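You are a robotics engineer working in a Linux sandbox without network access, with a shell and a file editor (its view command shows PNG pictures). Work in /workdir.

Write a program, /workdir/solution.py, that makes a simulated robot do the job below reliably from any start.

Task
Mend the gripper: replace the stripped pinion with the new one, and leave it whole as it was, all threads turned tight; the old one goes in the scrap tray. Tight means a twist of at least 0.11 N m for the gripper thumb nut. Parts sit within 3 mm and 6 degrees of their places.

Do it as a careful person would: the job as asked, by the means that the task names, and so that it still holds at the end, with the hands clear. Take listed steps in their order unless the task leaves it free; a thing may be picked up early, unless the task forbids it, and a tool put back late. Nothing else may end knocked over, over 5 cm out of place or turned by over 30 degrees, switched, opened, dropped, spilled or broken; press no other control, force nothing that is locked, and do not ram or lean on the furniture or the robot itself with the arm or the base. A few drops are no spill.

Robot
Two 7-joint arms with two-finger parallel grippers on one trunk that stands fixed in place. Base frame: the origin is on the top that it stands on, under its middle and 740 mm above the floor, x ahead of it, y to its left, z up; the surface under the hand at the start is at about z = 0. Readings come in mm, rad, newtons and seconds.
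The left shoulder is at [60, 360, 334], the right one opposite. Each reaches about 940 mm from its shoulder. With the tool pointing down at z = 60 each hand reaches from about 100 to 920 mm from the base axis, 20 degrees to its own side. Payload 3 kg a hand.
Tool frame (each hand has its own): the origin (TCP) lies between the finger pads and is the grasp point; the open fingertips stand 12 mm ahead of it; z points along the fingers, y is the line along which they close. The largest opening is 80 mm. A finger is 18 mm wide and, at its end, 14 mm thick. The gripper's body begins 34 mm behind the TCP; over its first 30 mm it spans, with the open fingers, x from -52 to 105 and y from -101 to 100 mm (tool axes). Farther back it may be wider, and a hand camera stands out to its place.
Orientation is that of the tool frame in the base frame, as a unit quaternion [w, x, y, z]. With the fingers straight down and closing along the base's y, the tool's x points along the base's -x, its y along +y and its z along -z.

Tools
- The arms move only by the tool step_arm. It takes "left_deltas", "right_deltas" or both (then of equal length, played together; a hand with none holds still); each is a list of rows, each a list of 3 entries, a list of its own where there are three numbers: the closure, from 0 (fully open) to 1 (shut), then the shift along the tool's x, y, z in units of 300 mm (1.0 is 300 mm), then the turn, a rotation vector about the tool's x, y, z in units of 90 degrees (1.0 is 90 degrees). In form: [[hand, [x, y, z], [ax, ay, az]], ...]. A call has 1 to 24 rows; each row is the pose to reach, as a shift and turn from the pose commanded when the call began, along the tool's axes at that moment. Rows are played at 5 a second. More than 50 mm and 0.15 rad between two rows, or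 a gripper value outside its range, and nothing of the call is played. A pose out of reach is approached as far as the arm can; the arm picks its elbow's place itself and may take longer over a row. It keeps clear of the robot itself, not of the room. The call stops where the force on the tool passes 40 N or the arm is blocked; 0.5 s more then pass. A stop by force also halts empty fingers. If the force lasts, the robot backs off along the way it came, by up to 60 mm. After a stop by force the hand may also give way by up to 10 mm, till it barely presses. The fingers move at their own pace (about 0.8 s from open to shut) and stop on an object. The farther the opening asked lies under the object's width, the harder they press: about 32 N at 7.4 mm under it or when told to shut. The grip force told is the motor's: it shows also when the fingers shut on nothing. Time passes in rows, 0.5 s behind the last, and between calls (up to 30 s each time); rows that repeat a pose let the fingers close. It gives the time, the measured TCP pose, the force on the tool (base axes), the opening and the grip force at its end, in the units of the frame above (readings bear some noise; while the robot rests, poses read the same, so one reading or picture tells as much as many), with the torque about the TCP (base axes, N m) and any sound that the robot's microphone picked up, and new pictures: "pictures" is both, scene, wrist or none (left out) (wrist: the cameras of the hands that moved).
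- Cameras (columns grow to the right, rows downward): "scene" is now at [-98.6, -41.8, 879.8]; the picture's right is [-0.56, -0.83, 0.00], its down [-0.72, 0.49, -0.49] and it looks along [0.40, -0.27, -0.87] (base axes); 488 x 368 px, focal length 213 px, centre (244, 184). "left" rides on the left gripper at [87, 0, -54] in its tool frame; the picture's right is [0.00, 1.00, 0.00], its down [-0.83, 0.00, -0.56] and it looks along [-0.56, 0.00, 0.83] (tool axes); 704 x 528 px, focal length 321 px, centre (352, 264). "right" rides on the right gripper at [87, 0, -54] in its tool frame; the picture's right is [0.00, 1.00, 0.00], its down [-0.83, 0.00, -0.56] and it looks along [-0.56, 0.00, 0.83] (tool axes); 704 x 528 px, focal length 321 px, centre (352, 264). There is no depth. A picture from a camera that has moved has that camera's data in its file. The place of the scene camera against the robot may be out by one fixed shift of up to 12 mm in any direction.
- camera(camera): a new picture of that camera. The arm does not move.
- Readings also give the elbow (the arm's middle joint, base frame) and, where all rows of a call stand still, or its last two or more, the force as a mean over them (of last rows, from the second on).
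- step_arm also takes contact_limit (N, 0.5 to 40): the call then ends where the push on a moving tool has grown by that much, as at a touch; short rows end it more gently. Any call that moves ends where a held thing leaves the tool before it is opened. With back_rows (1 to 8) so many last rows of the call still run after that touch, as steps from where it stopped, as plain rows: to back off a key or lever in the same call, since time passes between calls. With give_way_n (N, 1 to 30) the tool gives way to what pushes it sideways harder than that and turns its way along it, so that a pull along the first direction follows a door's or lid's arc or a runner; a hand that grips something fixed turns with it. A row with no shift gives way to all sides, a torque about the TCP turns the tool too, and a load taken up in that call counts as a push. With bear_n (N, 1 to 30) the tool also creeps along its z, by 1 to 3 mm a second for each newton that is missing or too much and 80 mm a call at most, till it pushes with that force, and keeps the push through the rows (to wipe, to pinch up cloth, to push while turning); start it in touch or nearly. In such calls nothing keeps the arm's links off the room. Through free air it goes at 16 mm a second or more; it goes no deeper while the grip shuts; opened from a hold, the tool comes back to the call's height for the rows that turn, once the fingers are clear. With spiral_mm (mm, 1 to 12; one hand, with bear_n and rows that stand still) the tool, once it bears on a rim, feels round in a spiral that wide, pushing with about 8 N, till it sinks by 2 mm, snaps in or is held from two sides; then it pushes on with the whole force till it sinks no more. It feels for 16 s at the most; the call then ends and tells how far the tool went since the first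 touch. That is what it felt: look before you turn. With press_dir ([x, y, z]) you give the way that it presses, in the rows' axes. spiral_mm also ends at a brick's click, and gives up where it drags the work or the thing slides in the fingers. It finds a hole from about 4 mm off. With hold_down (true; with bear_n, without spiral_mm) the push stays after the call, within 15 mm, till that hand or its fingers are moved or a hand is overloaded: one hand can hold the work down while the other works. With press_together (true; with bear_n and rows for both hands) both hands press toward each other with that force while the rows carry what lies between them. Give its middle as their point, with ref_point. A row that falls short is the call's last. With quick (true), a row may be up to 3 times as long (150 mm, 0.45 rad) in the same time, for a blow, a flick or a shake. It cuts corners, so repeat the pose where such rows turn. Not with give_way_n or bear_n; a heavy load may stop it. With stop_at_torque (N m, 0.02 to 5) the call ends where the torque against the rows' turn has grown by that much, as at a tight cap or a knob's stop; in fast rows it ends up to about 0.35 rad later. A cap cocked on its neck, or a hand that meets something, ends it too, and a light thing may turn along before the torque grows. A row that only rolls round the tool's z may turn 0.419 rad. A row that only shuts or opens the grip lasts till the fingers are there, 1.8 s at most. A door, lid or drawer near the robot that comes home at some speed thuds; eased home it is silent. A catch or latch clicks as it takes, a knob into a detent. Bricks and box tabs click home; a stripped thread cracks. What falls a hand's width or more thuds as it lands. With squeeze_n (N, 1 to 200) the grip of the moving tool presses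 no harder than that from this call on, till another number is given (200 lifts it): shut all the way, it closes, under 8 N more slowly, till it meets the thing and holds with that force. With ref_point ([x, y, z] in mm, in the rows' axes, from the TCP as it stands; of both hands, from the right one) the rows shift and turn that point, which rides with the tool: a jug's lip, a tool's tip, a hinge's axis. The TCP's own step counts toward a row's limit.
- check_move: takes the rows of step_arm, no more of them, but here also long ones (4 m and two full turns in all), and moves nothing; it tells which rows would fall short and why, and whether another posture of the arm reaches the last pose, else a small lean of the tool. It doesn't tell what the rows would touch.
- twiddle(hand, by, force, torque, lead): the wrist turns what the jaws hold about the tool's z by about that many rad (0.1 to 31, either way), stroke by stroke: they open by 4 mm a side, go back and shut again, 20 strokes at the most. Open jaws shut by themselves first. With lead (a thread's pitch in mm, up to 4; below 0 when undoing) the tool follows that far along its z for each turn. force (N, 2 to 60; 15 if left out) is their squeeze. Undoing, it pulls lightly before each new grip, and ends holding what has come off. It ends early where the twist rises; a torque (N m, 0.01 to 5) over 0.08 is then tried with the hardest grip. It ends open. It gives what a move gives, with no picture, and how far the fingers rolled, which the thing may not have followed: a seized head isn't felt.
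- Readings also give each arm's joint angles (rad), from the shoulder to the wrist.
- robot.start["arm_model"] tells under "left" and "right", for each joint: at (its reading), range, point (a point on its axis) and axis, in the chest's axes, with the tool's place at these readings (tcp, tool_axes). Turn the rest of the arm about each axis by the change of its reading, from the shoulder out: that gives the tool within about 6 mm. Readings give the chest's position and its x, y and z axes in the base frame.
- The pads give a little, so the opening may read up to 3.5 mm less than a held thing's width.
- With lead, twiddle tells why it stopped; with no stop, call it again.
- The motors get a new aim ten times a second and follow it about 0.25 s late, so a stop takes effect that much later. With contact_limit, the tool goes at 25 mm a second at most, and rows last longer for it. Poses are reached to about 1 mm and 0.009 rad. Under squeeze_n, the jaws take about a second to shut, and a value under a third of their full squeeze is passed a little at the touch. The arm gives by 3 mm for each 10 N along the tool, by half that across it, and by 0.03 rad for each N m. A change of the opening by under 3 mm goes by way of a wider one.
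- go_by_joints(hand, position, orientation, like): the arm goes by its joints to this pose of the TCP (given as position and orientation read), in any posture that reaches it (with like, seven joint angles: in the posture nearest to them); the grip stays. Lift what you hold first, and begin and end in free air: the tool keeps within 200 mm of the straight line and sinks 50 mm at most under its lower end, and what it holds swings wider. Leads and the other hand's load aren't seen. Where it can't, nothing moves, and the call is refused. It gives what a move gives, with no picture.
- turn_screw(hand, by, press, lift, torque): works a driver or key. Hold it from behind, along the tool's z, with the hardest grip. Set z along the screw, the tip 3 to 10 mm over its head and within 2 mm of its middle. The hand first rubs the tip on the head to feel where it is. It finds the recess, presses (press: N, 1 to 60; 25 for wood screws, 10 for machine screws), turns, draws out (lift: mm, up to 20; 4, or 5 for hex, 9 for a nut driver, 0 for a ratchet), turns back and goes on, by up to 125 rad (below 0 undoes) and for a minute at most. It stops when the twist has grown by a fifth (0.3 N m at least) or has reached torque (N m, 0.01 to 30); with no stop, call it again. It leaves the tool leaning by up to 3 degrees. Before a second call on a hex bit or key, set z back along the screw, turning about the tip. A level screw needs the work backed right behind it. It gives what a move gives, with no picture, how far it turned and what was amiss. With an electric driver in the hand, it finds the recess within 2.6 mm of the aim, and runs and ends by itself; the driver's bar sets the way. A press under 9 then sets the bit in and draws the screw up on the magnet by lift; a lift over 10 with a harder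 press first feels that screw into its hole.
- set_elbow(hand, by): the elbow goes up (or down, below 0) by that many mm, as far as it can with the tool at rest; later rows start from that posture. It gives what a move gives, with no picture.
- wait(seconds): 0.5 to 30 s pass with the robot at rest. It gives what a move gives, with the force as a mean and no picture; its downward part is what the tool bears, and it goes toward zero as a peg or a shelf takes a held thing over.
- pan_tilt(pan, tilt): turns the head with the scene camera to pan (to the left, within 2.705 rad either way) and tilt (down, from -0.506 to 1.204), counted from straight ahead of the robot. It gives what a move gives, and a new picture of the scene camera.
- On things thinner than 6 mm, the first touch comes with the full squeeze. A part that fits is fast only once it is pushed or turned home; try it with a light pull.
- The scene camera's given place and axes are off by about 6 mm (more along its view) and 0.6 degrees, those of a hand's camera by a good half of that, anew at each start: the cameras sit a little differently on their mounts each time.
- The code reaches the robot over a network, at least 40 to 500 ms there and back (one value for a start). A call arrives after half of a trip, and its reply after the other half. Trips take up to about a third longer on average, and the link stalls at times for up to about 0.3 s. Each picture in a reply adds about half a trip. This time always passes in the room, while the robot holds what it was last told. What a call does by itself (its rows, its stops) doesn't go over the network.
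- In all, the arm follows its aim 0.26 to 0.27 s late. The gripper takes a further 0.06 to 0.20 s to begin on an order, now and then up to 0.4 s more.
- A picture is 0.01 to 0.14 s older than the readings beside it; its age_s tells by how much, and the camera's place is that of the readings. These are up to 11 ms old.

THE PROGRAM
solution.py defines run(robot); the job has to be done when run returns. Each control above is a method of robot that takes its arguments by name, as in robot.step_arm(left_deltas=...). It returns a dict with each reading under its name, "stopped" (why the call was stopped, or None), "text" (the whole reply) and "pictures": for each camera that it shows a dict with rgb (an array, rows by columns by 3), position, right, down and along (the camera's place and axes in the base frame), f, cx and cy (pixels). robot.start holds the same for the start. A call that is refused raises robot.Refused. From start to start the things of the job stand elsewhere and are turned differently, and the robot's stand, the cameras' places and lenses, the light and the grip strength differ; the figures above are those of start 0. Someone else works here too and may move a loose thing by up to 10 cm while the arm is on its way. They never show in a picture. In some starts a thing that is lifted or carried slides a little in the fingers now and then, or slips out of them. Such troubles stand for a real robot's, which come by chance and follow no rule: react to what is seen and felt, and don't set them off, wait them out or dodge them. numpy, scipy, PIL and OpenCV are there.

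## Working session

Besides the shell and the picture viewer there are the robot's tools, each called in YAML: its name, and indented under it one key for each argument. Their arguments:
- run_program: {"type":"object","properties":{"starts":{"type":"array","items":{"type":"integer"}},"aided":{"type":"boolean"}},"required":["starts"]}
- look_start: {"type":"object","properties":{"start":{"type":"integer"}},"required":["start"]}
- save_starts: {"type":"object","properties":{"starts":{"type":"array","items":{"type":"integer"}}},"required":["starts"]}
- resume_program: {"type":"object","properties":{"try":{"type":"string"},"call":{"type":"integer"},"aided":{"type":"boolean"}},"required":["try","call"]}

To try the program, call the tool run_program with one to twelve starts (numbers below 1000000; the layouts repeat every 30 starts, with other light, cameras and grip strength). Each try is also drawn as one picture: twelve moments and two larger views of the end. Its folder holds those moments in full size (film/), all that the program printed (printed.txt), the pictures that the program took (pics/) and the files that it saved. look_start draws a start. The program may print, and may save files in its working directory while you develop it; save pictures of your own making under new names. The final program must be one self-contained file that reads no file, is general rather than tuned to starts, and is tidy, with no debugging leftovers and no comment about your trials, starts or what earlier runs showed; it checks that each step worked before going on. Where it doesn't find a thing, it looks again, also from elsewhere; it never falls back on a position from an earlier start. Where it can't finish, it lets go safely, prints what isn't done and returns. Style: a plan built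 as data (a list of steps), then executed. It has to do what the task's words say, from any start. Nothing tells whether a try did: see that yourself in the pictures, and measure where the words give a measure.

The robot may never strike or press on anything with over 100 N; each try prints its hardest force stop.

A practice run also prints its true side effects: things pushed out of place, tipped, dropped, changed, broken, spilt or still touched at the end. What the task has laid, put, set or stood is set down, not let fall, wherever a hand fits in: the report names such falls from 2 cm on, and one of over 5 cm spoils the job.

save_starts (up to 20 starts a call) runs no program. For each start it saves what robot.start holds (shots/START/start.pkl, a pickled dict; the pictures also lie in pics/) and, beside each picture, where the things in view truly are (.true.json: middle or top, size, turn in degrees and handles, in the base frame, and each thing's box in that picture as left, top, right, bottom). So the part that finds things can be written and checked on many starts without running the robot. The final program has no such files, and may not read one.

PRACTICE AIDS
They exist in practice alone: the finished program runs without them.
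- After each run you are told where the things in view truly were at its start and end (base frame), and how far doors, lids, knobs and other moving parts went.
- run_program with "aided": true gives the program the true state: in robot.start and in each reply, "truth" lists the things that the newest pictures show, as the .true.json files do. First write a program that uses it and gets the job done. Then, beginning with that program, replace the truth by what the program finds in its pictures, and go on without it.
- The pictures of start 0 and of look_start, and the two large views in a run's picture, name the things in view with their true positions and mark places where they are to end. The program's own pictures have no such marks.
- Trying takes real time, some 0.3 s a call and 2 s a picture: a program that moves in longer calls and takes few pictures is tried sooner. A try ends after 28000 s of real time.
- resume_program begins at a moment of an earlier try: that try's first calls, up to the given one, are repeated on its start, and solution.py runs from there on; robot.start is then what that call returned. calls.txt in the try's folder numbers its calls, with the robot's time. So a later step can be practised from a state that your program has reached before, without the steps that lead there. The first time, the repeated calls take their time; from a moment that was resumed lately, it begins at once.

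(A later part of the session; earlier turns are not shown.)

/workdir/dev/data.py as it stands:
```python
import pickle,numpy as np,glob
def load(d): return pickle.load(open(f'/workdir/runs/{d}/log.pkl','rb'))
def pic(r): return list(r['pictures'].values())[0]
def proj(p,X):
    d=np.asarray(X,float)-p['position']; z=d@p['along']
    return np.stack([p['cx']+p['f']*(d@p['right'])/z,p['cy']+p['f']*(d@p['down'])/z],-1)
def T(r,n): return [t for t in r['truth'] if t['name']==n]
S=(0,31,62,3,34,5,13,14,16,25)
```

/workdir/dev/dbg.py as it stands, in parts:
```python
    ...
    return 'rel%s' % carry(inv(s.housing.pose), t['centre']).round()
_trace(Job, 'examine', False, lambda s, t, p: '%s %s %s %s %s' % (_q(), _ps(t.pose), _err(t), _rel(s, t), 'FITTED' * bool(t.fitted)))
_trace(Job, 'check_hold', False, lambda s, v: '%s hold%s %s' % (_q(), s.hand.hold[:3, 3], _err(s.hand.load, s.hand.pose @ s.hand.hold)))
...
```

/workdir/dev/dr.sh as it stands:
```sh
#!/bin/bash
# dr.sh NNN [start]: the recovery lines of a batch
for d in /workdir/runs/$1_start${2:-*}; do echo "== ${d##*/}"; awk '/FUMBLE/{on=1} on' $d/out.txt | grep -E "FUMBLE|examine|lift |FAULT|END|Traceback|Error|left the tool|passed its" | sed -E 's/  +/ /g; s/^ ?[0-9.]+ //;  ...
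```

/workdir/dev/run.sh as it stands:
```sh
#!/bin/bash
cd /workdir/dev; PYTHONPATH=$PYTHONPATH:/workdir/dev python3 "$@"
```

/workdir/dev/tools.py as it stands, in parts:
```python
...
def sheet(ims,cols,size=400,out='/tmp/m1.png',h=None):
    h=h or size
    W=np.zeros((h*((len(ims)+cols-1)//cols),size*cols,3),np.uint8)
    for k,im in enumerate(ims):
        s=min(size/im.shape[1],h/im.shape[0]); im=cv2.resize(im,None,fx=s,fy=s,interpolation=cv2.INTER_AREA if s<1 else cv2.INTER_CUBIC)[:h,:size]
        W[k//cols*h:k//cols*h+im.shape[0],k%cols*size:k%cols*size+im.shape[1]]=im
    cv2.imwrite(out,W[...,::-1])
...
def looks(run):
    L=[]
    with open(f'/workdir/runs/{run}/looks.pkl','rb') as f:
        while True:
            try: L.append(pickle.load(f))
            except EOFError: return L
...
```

```bash
cd /workdir/dev; for s in 0 1 2 5 6 7; do W=140 ./dr.sh 032 $s | uniq | head -26; done
```

```text
== 032_start0
c151 FUMBLE nut low [ 0.8 38.5 69.4]
c169 ex -> True q0.69 #17 (285.5 -315.7 63.5 y-90.4 t28) err[-0.4 -0.7 0.6] y0 T30 rel[ 2. 36. 70.] 
c183 lift w23.0 hold[-1.9 0. 19.6] inhand9 lean19
c205 lift w23.1 hold[-0. 0. 15.8] inhand0 lean0
c210 FUMBLE nut low [ 1.4 39.8 69.9]
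c228 ex -> True q0.59 #25 (285.2 -315.3 61.1 y17.4 t1) err[ 0.2 -0.2 0. ] y0 T0 rel[ 1. 40. 69.] 
c243 FAULT regain nut 2 the nut does not come out
c306 lift w22.8 hold[-0. 0. 18.] inhand0 lean0
c313 FUMBLE nut low [ 0.5 41.8 68.9]
c331 ex -> True q0.85 #32 (246.5 -317.2 0.0 y-4.3 t0) err[ 0.5 -0.2 -0. ] y0 T0 rel[25. 70. 8.] 
c367 FAULT regain nut 3 the nut cannot be picked up
c398 FAULT regain nut 3 the nut cannot be picked up
c429 FAULT regain nut 3 the nut cannot be picked up
c460 FAULT regain nut 3 the nut cannot be picked up
c491 FAULT regain nut 3 the nut cannot be picked up
c495 END drift (5.8 0.7 0.0 y9.7 t0)
== 032_start1
c414 FUMBLE stripped pinion lane [ 0.5 46.3 77.9]
c439 ex -> True q0.81 #31 (200.5 -103.7 16.4 y-57.8 t113) err[-0.5 -0.1 0.7] y0 T113 rel[-87. 61. 11.] 
c457 lift w33.5 hold[0.7 0. 8.1] inhand112 lean16
c477 ex -> True q0.45 #36 (205.3 53.9 16.4 y-4.0 t113) err[0.2 0.1 0.6] y-2 T113 rel[ 65. 117. 11.] 
c495 FAULT regain stripped pinion 1 the fingers did not close on the stripped pinion
c510 ex -> True q0.48 #40 (205.3 54.1 16.4 y-68.2 t113) err[0.2 0.2 0.7] y-6 T113 rel[ 65. 117. 11.] 
c528 FAULT regain stripped pinion 1 the fingers did not close on the stripped pinion
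c543 ex -> True q0.53 #44 (205.3 53.8 16.9 y-15.8 t114) err[0.2 0.1 1.1] y-14 T113 rel[ 65. 117. 11.] 
c556 ex -> True q0.48 #48 (205.4 53.8 16.5 y-3.4 t113) err[0.3 0.1 0.7] y-1 T113 rel[ 65. 117. 11.] 
c568 FAULT regain stripped pinion 1 the fingers did not close on the stripped pinion
c586 ex -> True q0.44 #52 (205.4 53.8 16.3 y-68.1 t113) err[ 0.3 -0. 0.5] y-6 T113 rel[ 65. 117. 11.] 
c604 lift w33.6 hold[0.4 0. 9. ] inhand103 lean19
c626 ex -> True q0.47 #57 (206.3 55.2 16.8 y-7.8 t114) err[ 0.3 -0. 1. ] y-15 T113 rel[ 68. 117. 11.] 
c639 ex -> True q0.47 #61 (206.3 55.2 16.6 y-7.5 t113) err[0.3 0.1 0.8] y-14 T113 rel[ 68. 117. 11.] 
c655 FAULT regain stripped pinion 1 the fingers did not close on the stripped pinion
c670 ex -> True q0.45 #65 (206.4 55.1 16.6 y-7.3 t114) err[ 0.4 -0. 0.7] y-14 T113 rel[ 68. 117. 11.] 
c688 FAULT regain stripped pinion 1 the fingers did not close on the stripped pinion
c694 END drift (-0.2 2.4 0.0 y4.9 t0)
== 032_start2
c163 FUMBLE nut lane [ 0.2 64.3 78.1]
c179 ex -> True q0.86 #17 (245.6 -97.7 0.0 y101.3 t0) err[-0.4 0.3 -0. ] y0 T0 rel[ 0. 66. 8.] 
c198 lift w22.3 hold[ 4.9 0. 22.6] inhand25 lean26
c230 lift w22.7 hold[-0.6 0. 16.1] inhand1 lean0
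c235 FUMBLE nut over [ 2.7 40.7 80. ]
c260 ex -> True q1.00 #28 (272.5 -34.7 0.0 y-0.6 t0) err[ 0.5 0.3 -0. ] y0 T0 rel[74. 62. 8.] 
c274 lift w22.4 hold[ 4.3 0. 15.7] inhand14 lean14
c301 lift w23.0 hold[-0.1 0. 15.9] inhand0 lean0
c307 FUMBLE nut lane [ 0.5 49.4 79.7]
c332 ex -> True q0.98 #39 (206.9 -63.1 0.0 y1.8 t0) err[-0.1 -0.1 -0.1] y0 T0 rel[ 29. 116. 8.] 
c340 lift w23.3 hold[ 3.9 0. 15.8] inhand14 lean14
c367 lift w23.1 hold[ 0.3 0. 16.1] inhand0 lean0
c372 FUMBLE nut over [ 0.2 39.5 79.5]
c388 ex -> True q0.60 #47 (272.6 -111.3 61.0 y-7.9 t2) err[-0.4 -0. -0.1] y0 T0 rel[ 0. 40. 69.] 
c404 FAULT screw on the nut the nut does not come out
c510 END drift (-4.0 -3.1 0.0 y1.0 t0)
== 032_start5
c323 FUMBLE stripped pinion over [ 1.9 2.8 77.9]
c352 ex -> False q0.18 #28 (275.8 35.3 0.0 y-0.0 t0) err[-11.2 -17.7 -42. ] y-12 T87 rel[ 16. -12. 54.] 
c382 Traceback (most recent call last):
 if thing is self.old and self.examine(thing, self.housing.pose[:3, 3], OLD_PINION_AMONG_RACKS):
TypeError: <lambda>() takes 3 positional arguments but 4 were given
== 032_start6
c299 FUMBLE bridge lane [ -0.6 -81.9 78.7]
c315 ex -> True q0.60 #24 (353.2 -23.8 0.0 y14.9 t0) err[ 1.2 0.2 -0.1] y-0 T180 rel[ -31. -105. 4.] 
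c331 lift w27.1 hold[23.7 0. 25. ] inhand17 lean17
c339 FAULT regain bridge 1 a pose was out of reach
c354 ex -> True q0.67 #29 (176.6 163.5 0.0 y67.9 t0) err[ 1.6 -0.5 -0.1] y-0 T180 rel[132. 95. 4.] 
c367 lift w26.9 hold[26.9 0. 16. ] inhand0 lean0
c373 FUMBLE bridge lane [ 0.9 -68.5 77.7]
c389 ex -> True q0.74 #34 (346.9 -17.3 15.2 y16.1 t74) err[0.2 2.3 2.2] y-26 T90 rel[-24. -98. 14.] 
c412 FAULT regain bridge 2 the bridge cannot be picked up
c430 FAULT regain bridge 2 the bridge cannot be picked up
c448 FAULT regain bridge 2 the bridge cannot be picked up
c466 FAULT regain bridge 2 the bridge cannot be picked up
c484 FAULT regain bridge 2 the bridge cannot be picked up
c488 END drift (2.1 -1.4 0.0 y7.1 t0)
== 032_start7
c154 FUMBLE nut over [ 0.3 38.9 78.8]
c170 ex -> True q0.55 #17 (299.8 79.2 60.7 y-5.5 t3) err[-0.6 1.2 -0.4] y0 T0 rel[-1. 39. 69.] 
c189 FAULT regain nut 1 the nut does not come out
c251 lift w23.2 hold[ 0. 0. 18.] inhand0 lean0
c256 FUMBLE nut low [ 0. 39.2 68.7]
c272 ex -> True q0.54 #24 (300.2 81.5 60.7 y-7.5 t2) err[-0.1 1.5 -0.4] y0 T0 rel[-1. 40. 69.] 
c293 FAULT regain nut 2 the nut does not come out
c348 lift w22.8 hold[ 0. 0. 18.] inhand0 lean0
c354 FUMBLE nut lane [ 1. 70.5 78.4]
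c370 ex -> True q0.87 #31 (270.6 95.3 0.0 y2.1 t0) err[-0.4 1.3 -0. ] y0 T0 rel[ 2. 70. 8.] 
c387 lift w22.1 hold[ 3.3 0. 23.6] inhand18 lean17
c414 lift w22.5 hold[ 0.6 0. 15.8] inhand0 lean0
c420 FUMBLE nut lane [ 0.1 68. 79.5]
c436 ex -> True q0.81 #39 (272.1 93.1 0.0 y-15.0 t0) err[ 0.1 1.1 -0.1] y0 T0 rel[-0. 69. 8.] 
c455 lift w22.5 hold[ 4.4 0. 18.7] inhand26 lean26
c482 lift w23.0 hold[ 0.4 0. 15.8] inhand0 lean0
c598 END drift (10.7 3.6 0.0 y6.2 t0)
```

```bash
cd /workdir/dev; for s in 8 9 10 12; do W=140 ./dr.sh 032 $s | uniq | head -24; done
```

```text
== 032_start8
c154 FUMBLE nut over [ 0.9 39.4 78.2]
c170 ex -> True q0.56 #17 (294.0 -125.0 60.6 y-99.8 t1) err[-0.2 0.1 -0.4] y0 T0 rel[-0. 40. 69.] 
c191 FAULT regain nut 1 the nut does not come out
c251 lift w22.9 hold[-0. 0. 18.] inhand0 lean0
c257 FUMBLE nut lane [ 0.8 76.8 79. ]
c273 ex -> True q0.91 #24 (260.4 -142.0 0.0 y-12.3 t0) err[ 0.4 0. -0.1] y0 T0 rel[-0. 78. 8.] 
c286 lift w22.7 hold[-1.9 0. 19.7] inhand17 lean17
c306 lift w23.2 hold[-0.1 0. 16. ] inhand0 lean0
c309 ! {} row 12 (left hand): the held thing left the tool; t [246.4, -147.8, 86.9] yaw -1.18 F [0.1, -0.2, 1.1] w 14.5
c309 FAULT fumble nut 2 the nut slipped out of the fingers
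c324 ex -> True q0.97 #31 (229.5 -107.1 0.0 y-81.5 t0) err[-0.5 -0.1 -0. ] y0 T0 rel[43. 92. 8.] 
c337 lift w22.9 hold[ 4. 0. 16.] inhand14 lean14
c361 lift w22.9 hold[ 0.2 0. 15.5] inhand0 lean0
c367 FUMBLE nut lane [ 0.3 71. 78.3]
c383 ex -> True q0.85 #39 (266.2 -139.1 0.0 y174.7 t0) err[ 0.2 -0.1 -0.1] y0 T0 rel[ 0. 71. 8.] 
c397 lift w23.0 hold[ 3.5 0. 23.4] inhand17 lean17
c423 lift w22.9 hold[-0.1 0. 15.9] inhand0 lean0
c535 END drift (7.1 -0.3 0.0 y13.7 t0)
== 032_start9
c306 FUMBLE bridge over [ 2. 0.6 79.6]
c322 ex -> True q0.61 #25 (297.9 94.1 47.6 y147.4 t0) err[-0.1 -0.8 0.4] y-1 T180 rel[26. 1. 51.] 
c331 FAULT regain bridge 1 the fingers met something on their way down
c346 ex -> True q0.72 #29 (298.4 94.2 47.7 y147.7 t1) err[ 0.3 -0.8 0.5] y-0 T180 rel[26. 2. 51.] 
c356 FAULT regain bridge 1 the fingers met something on their way down
c371 ex -> True q0.74 #33 (298.4 94.4 47.1 y147.7 t1) err[ 0.3 -0.6 -0.1] y-0 T180 rel[26. 1. 51.] 
c394 FAULT regain bridge 1 the bridge cannot be picked up
c412 FAULT regain bridge 1 the bridge cannot be picked up
c430 FAULT regain bridge 1 the bridge cannot be picked up
c434 END drift (-0.4 -0.1 0.0 y10.8 t0)
== 032_start10
c297 FUMBLE bridge lane [ 1. -15.6 79.2]
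c321 ex -> False q0.10 #25 (361.7 83.5 0.0 y-0.0 t0) err[ 21.7 16.5 -63.1] y-37 T8 rel[ 1. -15. 67.] 
c351 ex -> True q0.66 #35 (339.8 65.7 63.8 y36.9 t9) err[-0.7 -1.5 0.6] y-0 T8 rel[ 1. -15. 67.] 
c367 lift w27.1 hold[38.5 0. 13.1] inhand0 lean9
c393 lift w27.1 hold[27.5 0. 15.9] inhand0 lean0
c399 FUMBLE bridge lane [ -3. -29.6 80.7]
c415 ex -> True q0.68 #43 (401.5 74.2 28.9 y13.6 t34) err[-0.3 -0.9 0.1] y1 T35 rel[-31. -71. 32.] 
c434 lift w27.1 hold[-12.7 0. 17.2] inhand9 lean26
c456 lift w26.6 hold[-12.8 0. 15.5] inhand0 lean0
c480 lift w26.8 hold[-12.8 0. 15.8] inhand0 lean0
c505 lift w26.7 hold[-12.9 0. 15.4] inhand0 lean0
c526 lift w26.8 hold[-13. 0. 15.8] inhand0 lean0
c553 lift w26.9 hold[-13.7 0. 15.5] inhand0 lean0
c562 FAULT regain bridge 2 the bridge cannot be stood upright
c585 lift w26.8 hold[-12.7 0. 15.4] inhand0 lean0
c608 lift w27.0 hold[-12.7 0. 14.9] inhand0 lean0
c635 lift w26.9 hold[-13.1 0. 14.9] inhand0 lean0
c654 lift w26.6 hold[-12.9 0. 15.5] inhand0 lean0
c674 lift w26.9 hold[-13.1 0. 15.9] inhand0 lean0
c701 lift w27.0 hold[-13. 0. 15.4] inhand0 lean0
c710 FAULT regain bridge 2 the bridge cannot be stood upright
c734 lift w27.0 hold[-13.1 0. 15.6] inhand0 lean0
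c760 lift w27.1 hold[-12.4 0. 14.4] inhand0 lean0
== 032_start12
c150 FUMBLE nut over [ 1.2 40.4 79.6]
c169 ex -> False q0.88 #18 (267.1 -54.2 0.0 y-0.0 t0) err[-78.9 13.8 -55. ] y0 T0 rel[ -0. -40. 63.] 
c193 ex -> False q0.89 #26 (267.1 -54.2 0.0 y-0.0 t0) err[-78.9 13.8 -55. ] y0 T0 rel[ -0. -40. 63.] 
c202 ex -> True q0.90 #29 (277.3 77.9 17.6 y178.0 t177) err[ 0.3 -0.5 1.7] y0 T180 rel[133. 51. 8.] 
c217 FAULT regain nut 1 the fingers met something on their way down
c232 ex -> True q0.91 #33 (277.5 77.8 17.1 y1.8 t178) err[ 0.5 -0.5 1.1] y0 T180 rel[133. 51. 8.] 
c243 FAULT regain nut 1 the fingers met something on their way down
c259 ex -> True q0.90 #37 (277.4 77.5 17.2 y175.0 t180) err[ 0.4 -0.6 1.3] y0 T180 rel[133. 51. 8.] 
c277 lift w23.0 hold[1.7 0. 2.9] inhand138 lean43
c296 ex -> True q0.84 #42 (222.8 70.9 13.3 y-114.9 t92) err[-0.2 0.6 1. ] y0 T90 rel[110. 105. 12.] 
c317 lift w22.7 hold[ 4.8 0. 15.1] inhand60 lean33
c348 FAULT regain nut 1 the arm finds no way up
c374 FAULT free the hand the arm finds no way up
c393 FAULT free the hand the arm finds no way up
c412 FAULT free the hand the arm finds no way up
c473 ex -> True q0.96 #46 (223.1 65.6 0.0 y-3.4 t0) err[ 0.1 -0.4 -0. ] y0 T0 rel[113. 103. 8.] 
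c492 lift w23.3 hold[-0.2 0. 15.8] inhand0 lean0
c578 FAULT fumble nut 1 the hand cannot reach into the housing
c610 FAULT free the hand the arm finds no way up
c636 FAULT free the hand the arm finds no way up
c655 FAULT free the hand the arm finds no way up
c673 FAULT regain nut 2 the arm finds no way up
c692 FAULT free the hand the arm finds no way up
```

```bash
cd /workdir/dev; sed -i 's/lambda s, t, p: /lambda s, t, p, *_: /' dbg.py; n=$(grep -n "no way up" ../runs/032_start12/out.txt | head -1 | cut -d: -f1); sed -n "$((n-44)),$((n+24))p" ../runs/032_start12/out.txt | sed 's/   */ /g; s/another posture.*//' | cut -c1-170; grep -n -B3 "met something" ../runs/032_start9/out.txt ../runs/032_start1/out.txt| sed 's/   */ /g' | cut -c1-200
```

```text
 441.4 c259 pick_up first thumb nut
 451.1 c263 track first thumb nut . -> True q0.99 #38 (277.1 77.4 17.2 y175.0 t180) err[ 0.1 -0.6 1.3] y0 T180 
 468.8 c277 lift first thumb nut (277.1 77.4 17.2 y175.0 t180) -> None w23.0 hold[1.7 0. 2.9] inhand138 lean43
 468.8 c277 put_down 
 477.3 c282 elbow [-0.328, 0.564, 1.14] [-0.302, 0.536, 1.065] 
 479.8 c283 check_hold . -> None q0.57 #39 hold[ 1.6 -0. 1.7] err[0.9 0.8 1.5] y0 T112
 483.8 c285 ! {'contact_limit': 2.5} row 5 (left hand): the force on the tool changed by [223.1, 65.8, 20.2] yaw -1.96 F [0.4, 0.1, 0.2] w 22.9
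 487.2 c287 let_go -> None 
 487.2 c287 pick_up first thumb nut
 487.2 c287 find first thumb nut
 501.5 c296 examine first thumb nut [223.4 66.4 18. ] -> True q0.84 #42 (222.8 70.9 13.3 y-114.9 t92) err[-0.2 0.6 1. ] y0 T90 rel[110. 105. 12.] 
 501.5 c296 retreat 
 508.7 c299 joints [-0.632, -0.579, 0.539, 2.426, 0.304, 1.243, -0.271] [0.002, -0.492, 0.0, 2.44, -0.003, 1.19, 0.0] 
 517.4 c303 track first thumb nut . -> True q0.81 #43 (222.8 70.6 13.3 y-114.9 t92) err[-0.1 0.2 1. ] y0 T90 
 534.4 c317 lift first thumb nut (222.8 70.6 13.3 y-114.9 t92) -> None w22.7 hold[ 4.8 0. 15.1] inhand60 lean33
 534.4 c317 put_down 
 539.6 c321 check_hold . -> None q0.41 #44 hold[ 4.5 0. 15.5] err[0.7 0.2 0.2] y0 T30
 543.8 c323 ! {'contact_limit': 2.5} row 6 (left hand): the force on the tool changed by [222.8, 66.7, 20.5] yaw -1.96 F [0.1, 0.0, 0.8] w 22.7
 546.9 c325 let_go -> None 
 546.9 c325 pick_up first thumb nut
 546.9 c325 find first thumb nut
 546.9 c326 x : row 10 (row 10: joint 6, 7 at its end (1 is at the shoulder); short by 5.0 mm and 0.087 rad; 
 546.9 c327 x : row 10, 11, 12 (row 10: joint 6, 7 at its end (1 is at the shoulder); short by 4.0 mm and 0.052 rad; 
 546.9 c328 x : row 12 (row 12: joint 6, 7 at its end (1 is at the shoulder); short by 4.0 mm and 0.087 rad; 
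 553.2 c330 ! {} [243.3, 74.0, 96.3] yaw -1.12 F [0.6, 0.5, 0.2] w 79.9
 553.2 c330 retreat 
 553.2 c331 x : row 1, 2, 3, 4, 5, 6, 7, 8, 9, 10, 11, 12, 13 (row 1: joint 6, 7 at its end (1 is at the shoulder); short by 29.0 mm and 0
 553.2 c332 x : row 3, 4, 5, 6, 7, 8, 9, 10, 11, 12, 13, 14, 15 (row 3: joint 6, 7 at its end (1 is at the shoulder); short by 30.0 mm and
 553.2 c333 x : row 8, 9, 10, 11, 12, 13, 14, 15 (row 8: joint 6, 7 at its end (1 is at the shoulder); short by 30.0 mm and 0.087 rad; ano
 553.2 c334 x : row 1, 2, 3, 4, 5, 6, 7 (row 1: joint 6, 7 at its end (1 is at the shoulder); short by 33.0 mm and 0.0 rad; another postur
 553.2 c335 x : row 1, 2, 3, 4, 5, 6, 7, 8, 9 (row 1: joint 6, 7 at its end (1 is at the shoulder); short by 33.0 mm and 0.0 rad; another 
 553.2 c336 x : row 3, 4, 5, 6, 7, 8, 9 (row 3: joint 6, 7 at its end (1 is at the shoulder); short by 32.0 mm and 0.0 rad; another postur
 553.2 c337 x : row 3, 4, 5, 6, 7, 8, 9, 10, 11 (row 3: joint 6, 7 at its end (1 is at the shoulder); short by 32.0 mm and 0.0 rad; anothe
 553.2 c338 x : row 1, 2, 3, 4, 5, 6, 7, 8, 9, 10, 11, 12, 13, 14 (row 1: joint 6, 7 at its end (1 is at the shoulder); short by 30.0 mm a
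 553.2 c339 x : row 1, 2, 3, 4, 5 (row 1: joint 6, 7 at its end (1 is at the shoulder); short by 34.0 mm and 0.0 rad; 
 553.2 c340 x : row 1, 2, 3, 4, 5, 6, 7 (row 1: joint 6, 7 at its end (1 is at the shoulder); short by 34.0 mm and 0.0 rad; another postur
 553.2 c341 x : row 3, 4, 5, 6, 7 (row 3: joint 6, 7 at its end (1 is at the shoulder); short by 33.0 mm and 0.0 rad; 
 553.2 c342 x : row 3, 4, 5, 6, 7, 8, 9 (row 3: joint 6, 7 at its end (1 is at the shoulder); short by 33.0 mm and 0.0 rad; another postur
 553.2 c343 x : row 1, 2, 3, 4, 5, 6, 7, 8, 9, 10, 11, 12, 13 (row 1: joint 6, 7 at its end (1 is at the shoulder); short by 25.0 mm and 0
 553.2 c344 x : row 1, 2, 3, 4 (row 1: joint 6, 7 at its end (1 is at the shoulder); short by 27.0 mm and 0.0 rad; 
 553.2 c345 x : row 1, 2, 3, 4, 5, 6 (row 1: joint 6, 7 at its end (1 is at the shoulder); short by 27.0 mm and 0.0 rad; 
 553.2 c346 x : row 3, 4, 5, 6 (row 3: joint 6, 7 at its end (1 is at the shoulder); short by 28.0 mm and 0.0 rad; 
 553.2 c347 x : row 3, 4, 5, 6, 7, 8 (row 3: joint 6, 7 at its end (1 is at the shoulder); short by 28.0 mm and 0.0 rad; 
 553.2 c348 x : row 1, 2, 3, 4, 5, 6, 7, 8, 9, 10, 11, 12 (row 1: joint 6, 7 at its end (1 is at the shoulder); short by 13.0 mm and 0.017
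 553.2 c348 FAULT regain first thumb nut 1 the arm finds no way up
 553.2 c348 recover 
 560.6 c350 x : row 1, 2, 3 (row 1: joint 6, 7 at its end (1 is at the shoulder); short by 8.0 mm and 0.0 rad; 
 560.6 c351 x : row 1, 2, 3 (row 1: joint 6, 7 at its end (1 is at the shoulder); short by 8.0 mm and 0.035 rad; 
 560.6 c352 x : row 1, 2, 3 (row 1: joint 6, 7 at its end (1 is at the shoulder); short by 13.0 mm and 0.07 rad; 
 560.6 c353 x : row 2, 3 (row 2: joint 6, 7 at its end (1 is at the shoulder); short by 14.0 mm and 0.07 rad; 
 560.6 c354 x : row 1, 2, 3 (row 1: joint 6, 7 at its end (1 is at the shoulder); short by 8.0 mm and 0.035 rad; 
 563.9 c356 retreat 
 563.9 c357 x : row 2, 3, 4, 5, 6, 7, 8, 9, 10, 11, 12 (row 2: joint 6, 7 at its end (1 is at the shoulder); short by 12.0 mm and 0.035 ra
 563.9 c358 x : row 4, 5, 6, 7, 8, 9, 10, 11, 12, 13, 14 (row 4: joint 6, 7 at its end (1 is at the shoulder); short by 11.0 mm and 0.035 
 563.9 c359 x : row 9, 10, 11, 12, 13, 14, 15, 16 (row 9: joint 6, 7 at its end (1 is at the shoulder); short by 28.0 mm and 0.105 rad; an
 563.9 c360 x : row 2, 3, 4, 5, 6 (row 2: joint 6, 7 at its end (1 is at the shoulder); short by 22.0 mm and 0.0 rad; 
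 563.9 c361 x : row 2, 3, 4, 5, 6, 7, 8 (row 2: joint 6, 7 at its end (1 is at the shoulder); short by 22.0 mm and 0.0 rad; another postur
 563.9 c362 x : row 4, 5, 6, 7, 8 (row 4: joint 6, 7 at its end (1 is at the shoulder); short by 22.0 mm and 0.0 rad; 
 563.9 c363 x : row 4, 5, 6, 7, 8, 9, 10 (row 4: joint 6, 7 at its end (1 is at the shoulder); short by 22.0 mm and 0.0 rad; another postu
 563.9 c364 x : row 3, 4, 5, 6, 7, 8, 9, 10, 11, 12, 13 (row 3: joint 6, 7 at its end (1 is at the shoulder); short by 39.0 mm and 0.0 rad
 563.9 c365 x : row 2, 3, 4 (row 2: joint 6, 7 at its end (1 is at the shoulder); short by 24.0 mm and 0.0 rad; 
 563.9 c366 x : row 2, 3, 4, 5, 6 (row 2: joint 6, 7 at its end (1 is at the shoulder); short by 24.0 mm and 0.0 rad; 
 563.9 c367 x : row 4, 5, 6 (row 4: joint 6, 7 at its end (1 is at the shoulder); short by 22.0 mm and 0.0 rad; 
 563.9 c368 x : row 4, 5, 6, 7, 8 (row 4: joint 6, 7 at its end (1 is at the shoulder); short by 22.0 mm and 0.0 rad; 
 563.9 c369 x : row 3, 4, 5, 6, 7, 8, 9, 10, 11, 12 (row 3: joint 6, 7 at its end (1 is at the shoulder); short by 9.0 mm and 0.0 rad; ano
 563.9 c370 x : row 2, 3 (row 2: joint 6, 7 at its end (1 is at the shoulder); short by 7.0 mm and 0.0 rad; 
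 563.9 c371 x : row 2, 3, 4, 5 (row 2: joint 6, 7 at its end (1 is at the shoulder); short by 7.0 mm and 0.0 rad; 
 563.9 c372 x : row 4, 5 (row 4: joint 6, 7 at its end (1 is at the shoulder); short by 6.0 mm and 0.0 rad; 
 563.9 c373 x : row 4, 5, 6, 7 (row 4: joint 6, 7 at its end (1 is at the shoulder); short by 7.0 mm and 0.0 rad; 
../runs/032_start9/out.txt-60- 509.2 c322 pick_up bearing bridge
../runs/032_start9/out.txt-61- 518.0 c326 track bearing bridge . -> True q0.75 #26 (298.1 94.5 47.6 y147.5 t0) err[ 0.1 -0.5 0.4] y-0 T180 
../runs/032_start9/out.txt-62- 525.3 c331 ! {'contact_limit': 5} row 7 (right hand): the force on the tool changed b [321.9, 81.4, 65.3] yaw -0.56 F [-0.1, -0.2, 0.0] w 36.3
../runs/032_start9/out.txt:63: 525.3 c331 FAULT regain bearing bridge 1 the fingers met something on their way down
--
../runs/032_start9/out.txt-72- 550.3 c346 pick_up bearing bridge
../runs/032_start9/out.txt-73- 561.6 c350 track bearing bridge . -> True q0.47 #30 (298.8 94.3 47.7 y147.6 t1) err[ 0.7 -0.7 0.5] y-0 T180 
../runs/032_start9/out.txt-74- 569.9 c356 ! {'contact_limit': 5} row 7 (right hand): the force on the tool changed b [321.3, 80.2, 65.1] yaw 2.57 F [-0.1, 0.2, 0.5] w 35.4
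../runs/032_start9/out.txt:75: 569.9 c356 FAULT regain bearing bridge 1 the fingers met something on their way down
--
../runs/032_start1/out.txt-45- 643.4 c357 elbow [1.963, 0.337, -0.918] [1.829, 0.286, -0.787] 
../runs/032_start1/out.txt-46- 646.1 c358 track gripper housing . -> True q0.66 #20 (300.0 -52.6 0.0 y67.4 t0) err[ 0. 0.4 -0. ] y0 T0 jaws[-11.1, 9.4]
../runs/032_start1/out.txt-47- 654.7 c363 ! {'contact_limit': 5} row 9 (left hand): the force on the tool changed by [325.2, -62.3, 65.2] yaw -0.39 F [-0.2, -0.5, 0.9] w 38.4
../runs/032_start1/out.txt:48: 654.7 c363 FAULT take off the bearing bridge the fingers met something on their way down
```

```bash
cd /workdir/dev; awk '/c434 /{on=1} on' ../runs/032_start10/out.txt | head -24 | sed 's/   */ /g; s/another posture.*//' | cut -c1-170; grep -B8 "out of reach" ../runs/032_start6/out.txt | sed 's/   */ /g; s/another posture.*//' | cut -c1-170; cat > t47.py <<'E'
from tools import *
ims=[]
for r,ns in (('032_start9',(23,24,25)),('032_start6',(32,33,34)),('032_start0',(30,31,32))):
    L={l['n']:l for l in looks(r)}
    for n in ns: ims.append(np.uint8(255*(cv2.imdecode(L[n]['pic']['rgb'],1)/255)**.7))
sheet(ims,3,600,h=450)
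E
./run.sh t47.py
```

```text
 605.2 c434 lift bearing bridge (402.0 74.3 28.9 y13.4 t34) -> None w27.1 hold[-12.7 0. 17.2] inhand9 lean26
 605.2 c434 put_down 
 610.5 c438 check_hold . -> None q0.54 #45 hold[-11.1 -0. 15.2] err[-2.8 0.4 1.5] y-0 T1
 614.6 c440 ! {'contact_limit': 2.5} row 7 (right hand): the force on the tool changed b [222.7, 200.4, 15.6] yaw -0.39 F [0.3, -0.5, 0.3] w 27.0
 617.4 c442 let_go -> None 
 618.2 c443 track bearing bridge . -> True q0.81 #46 (238.3 195.4 0.0 y-22.1 t0) err[ 0.3 -1.6 -0.2] y-0 T0 
 618.2 c443 pick_up bearing bridge
 622.3 c447 track bearing bridge . -> True q0.88 #47 (238.2 195.5 0.0 y-22.2 t0) err[ 0.2 -1.5 -0.2] y-0 T0 
 632.4 c456 lift bearing bridge (238.2 195.5 0.0 y-22.2 t0) -> None w26.6 hold[-12.8 0. 15.5] inhand0 lean0
 632.4 c456 put_down 
 634.5 c460 check_hold . -> None q0.55 #48 hold[-8.3 0. 11.7] err[-3.8 1.9 4.1] y-1 T0
 638.2 c462 ! {'contact_limit': 2.5} row 5 (right hand): the force on the tool changed b [227.8, 197.8, 15.5] yaw -0.40 F [0.5, -0.7, 0.1] w 26.6
 641.1 c464 let_go -> None 
 642.0 c465 track bearing bridge . -> True q0.88 #49 (239.3 191.0 0.0 y-22.4 t0) err[ 0.3 -1. -0.1] y1 T0 
 642.0 c465 pick_up bearing bridge
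 645.9 c469 track bearing bridge . -> True q0.84 #50 (239.2 190.9 0.0 y-22.5 t0) err[ 0.2 -1.1 -0.1] y1 T0 
 658.1 c480 lift bearing bridge (239.2 190.9 0.0 y-22.5 t0) -> None w26.8 hold[-12.8 0. 15.8] inhand0 lean0
 658.1 c480 put_down 
 660.2 c484 check_hold . -> None q0.42 #51 hold[-10.2 -0. 13.3] err[-2.3 0.4 2.7] y-0 T0
 664.0 c486 ! {'contact_limit': 2.5} row 6 (right hand): the force on the tool changed b [224.9, 198.5, 15.7] yaw -0.39 F [-0.2, 0.3, 0.2] w 26.8
 666.8 c488 let_go -> None 
 667.6 c489 track bearing bridge . -> True q0.88 #52 (236.7 192.6 0.0 y-22.2 t0) err[-0.3 -1.4 -0.1] y-0 T0 
 667.6 c489 pick_up bearing bridge
 671.5 c493 track bearing bridge . -> True q0.83 #53 (236.7 192.6 0.0 y-22.2 t0) err[-0.3 -1.4 -0.2] y-0 T0 
 435.1 c316 x t: row 12, 13, 14 (row 12: the arm would meet the robot's body; short by 1.0 mm and 1.222 rad; 
 435.1 c317 x t: row 12, 13, 14 (row 12: the arm would meet the robot's body; short by 1.0 mm and 1.257 rad; 
 443.0 c321 track bearing bridge . -> True q0.83 #25 (353.3 -24.1 0.0 y14.9 t0) err[ 1.3 -0.1 -0.1] y-0 T180 
 453.7 c331 lift bearing bridge (353.3 -24.1 0.0 y14.9 t0) -> None w27.1 hold[23.7 0. 25. ] inhand17 lean17
 453.7 c331 put_down 
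 459.4 c335 check_hold . -> None q0.23 #26 hold[23.7 0. 25. ] err[ 0.2 0.7 -0.6] y-0 T179
 463.2 c337 ! {'contact_limit': 2.5} row 6 (right hand): the force on the tool changed b [187.2, 192.6, 16.6] yaw 1.18 F [-0.4, -0.3, 0.6] w 27.0
 465.2 c339 ! {} [187.4, 194.6, 21.5] yaw 1.18 F [-0.1, 0.7, -0.3] w 38.0
 465.2 c339 FAULT regain bearing bridge 1 a pose was out of reach
```

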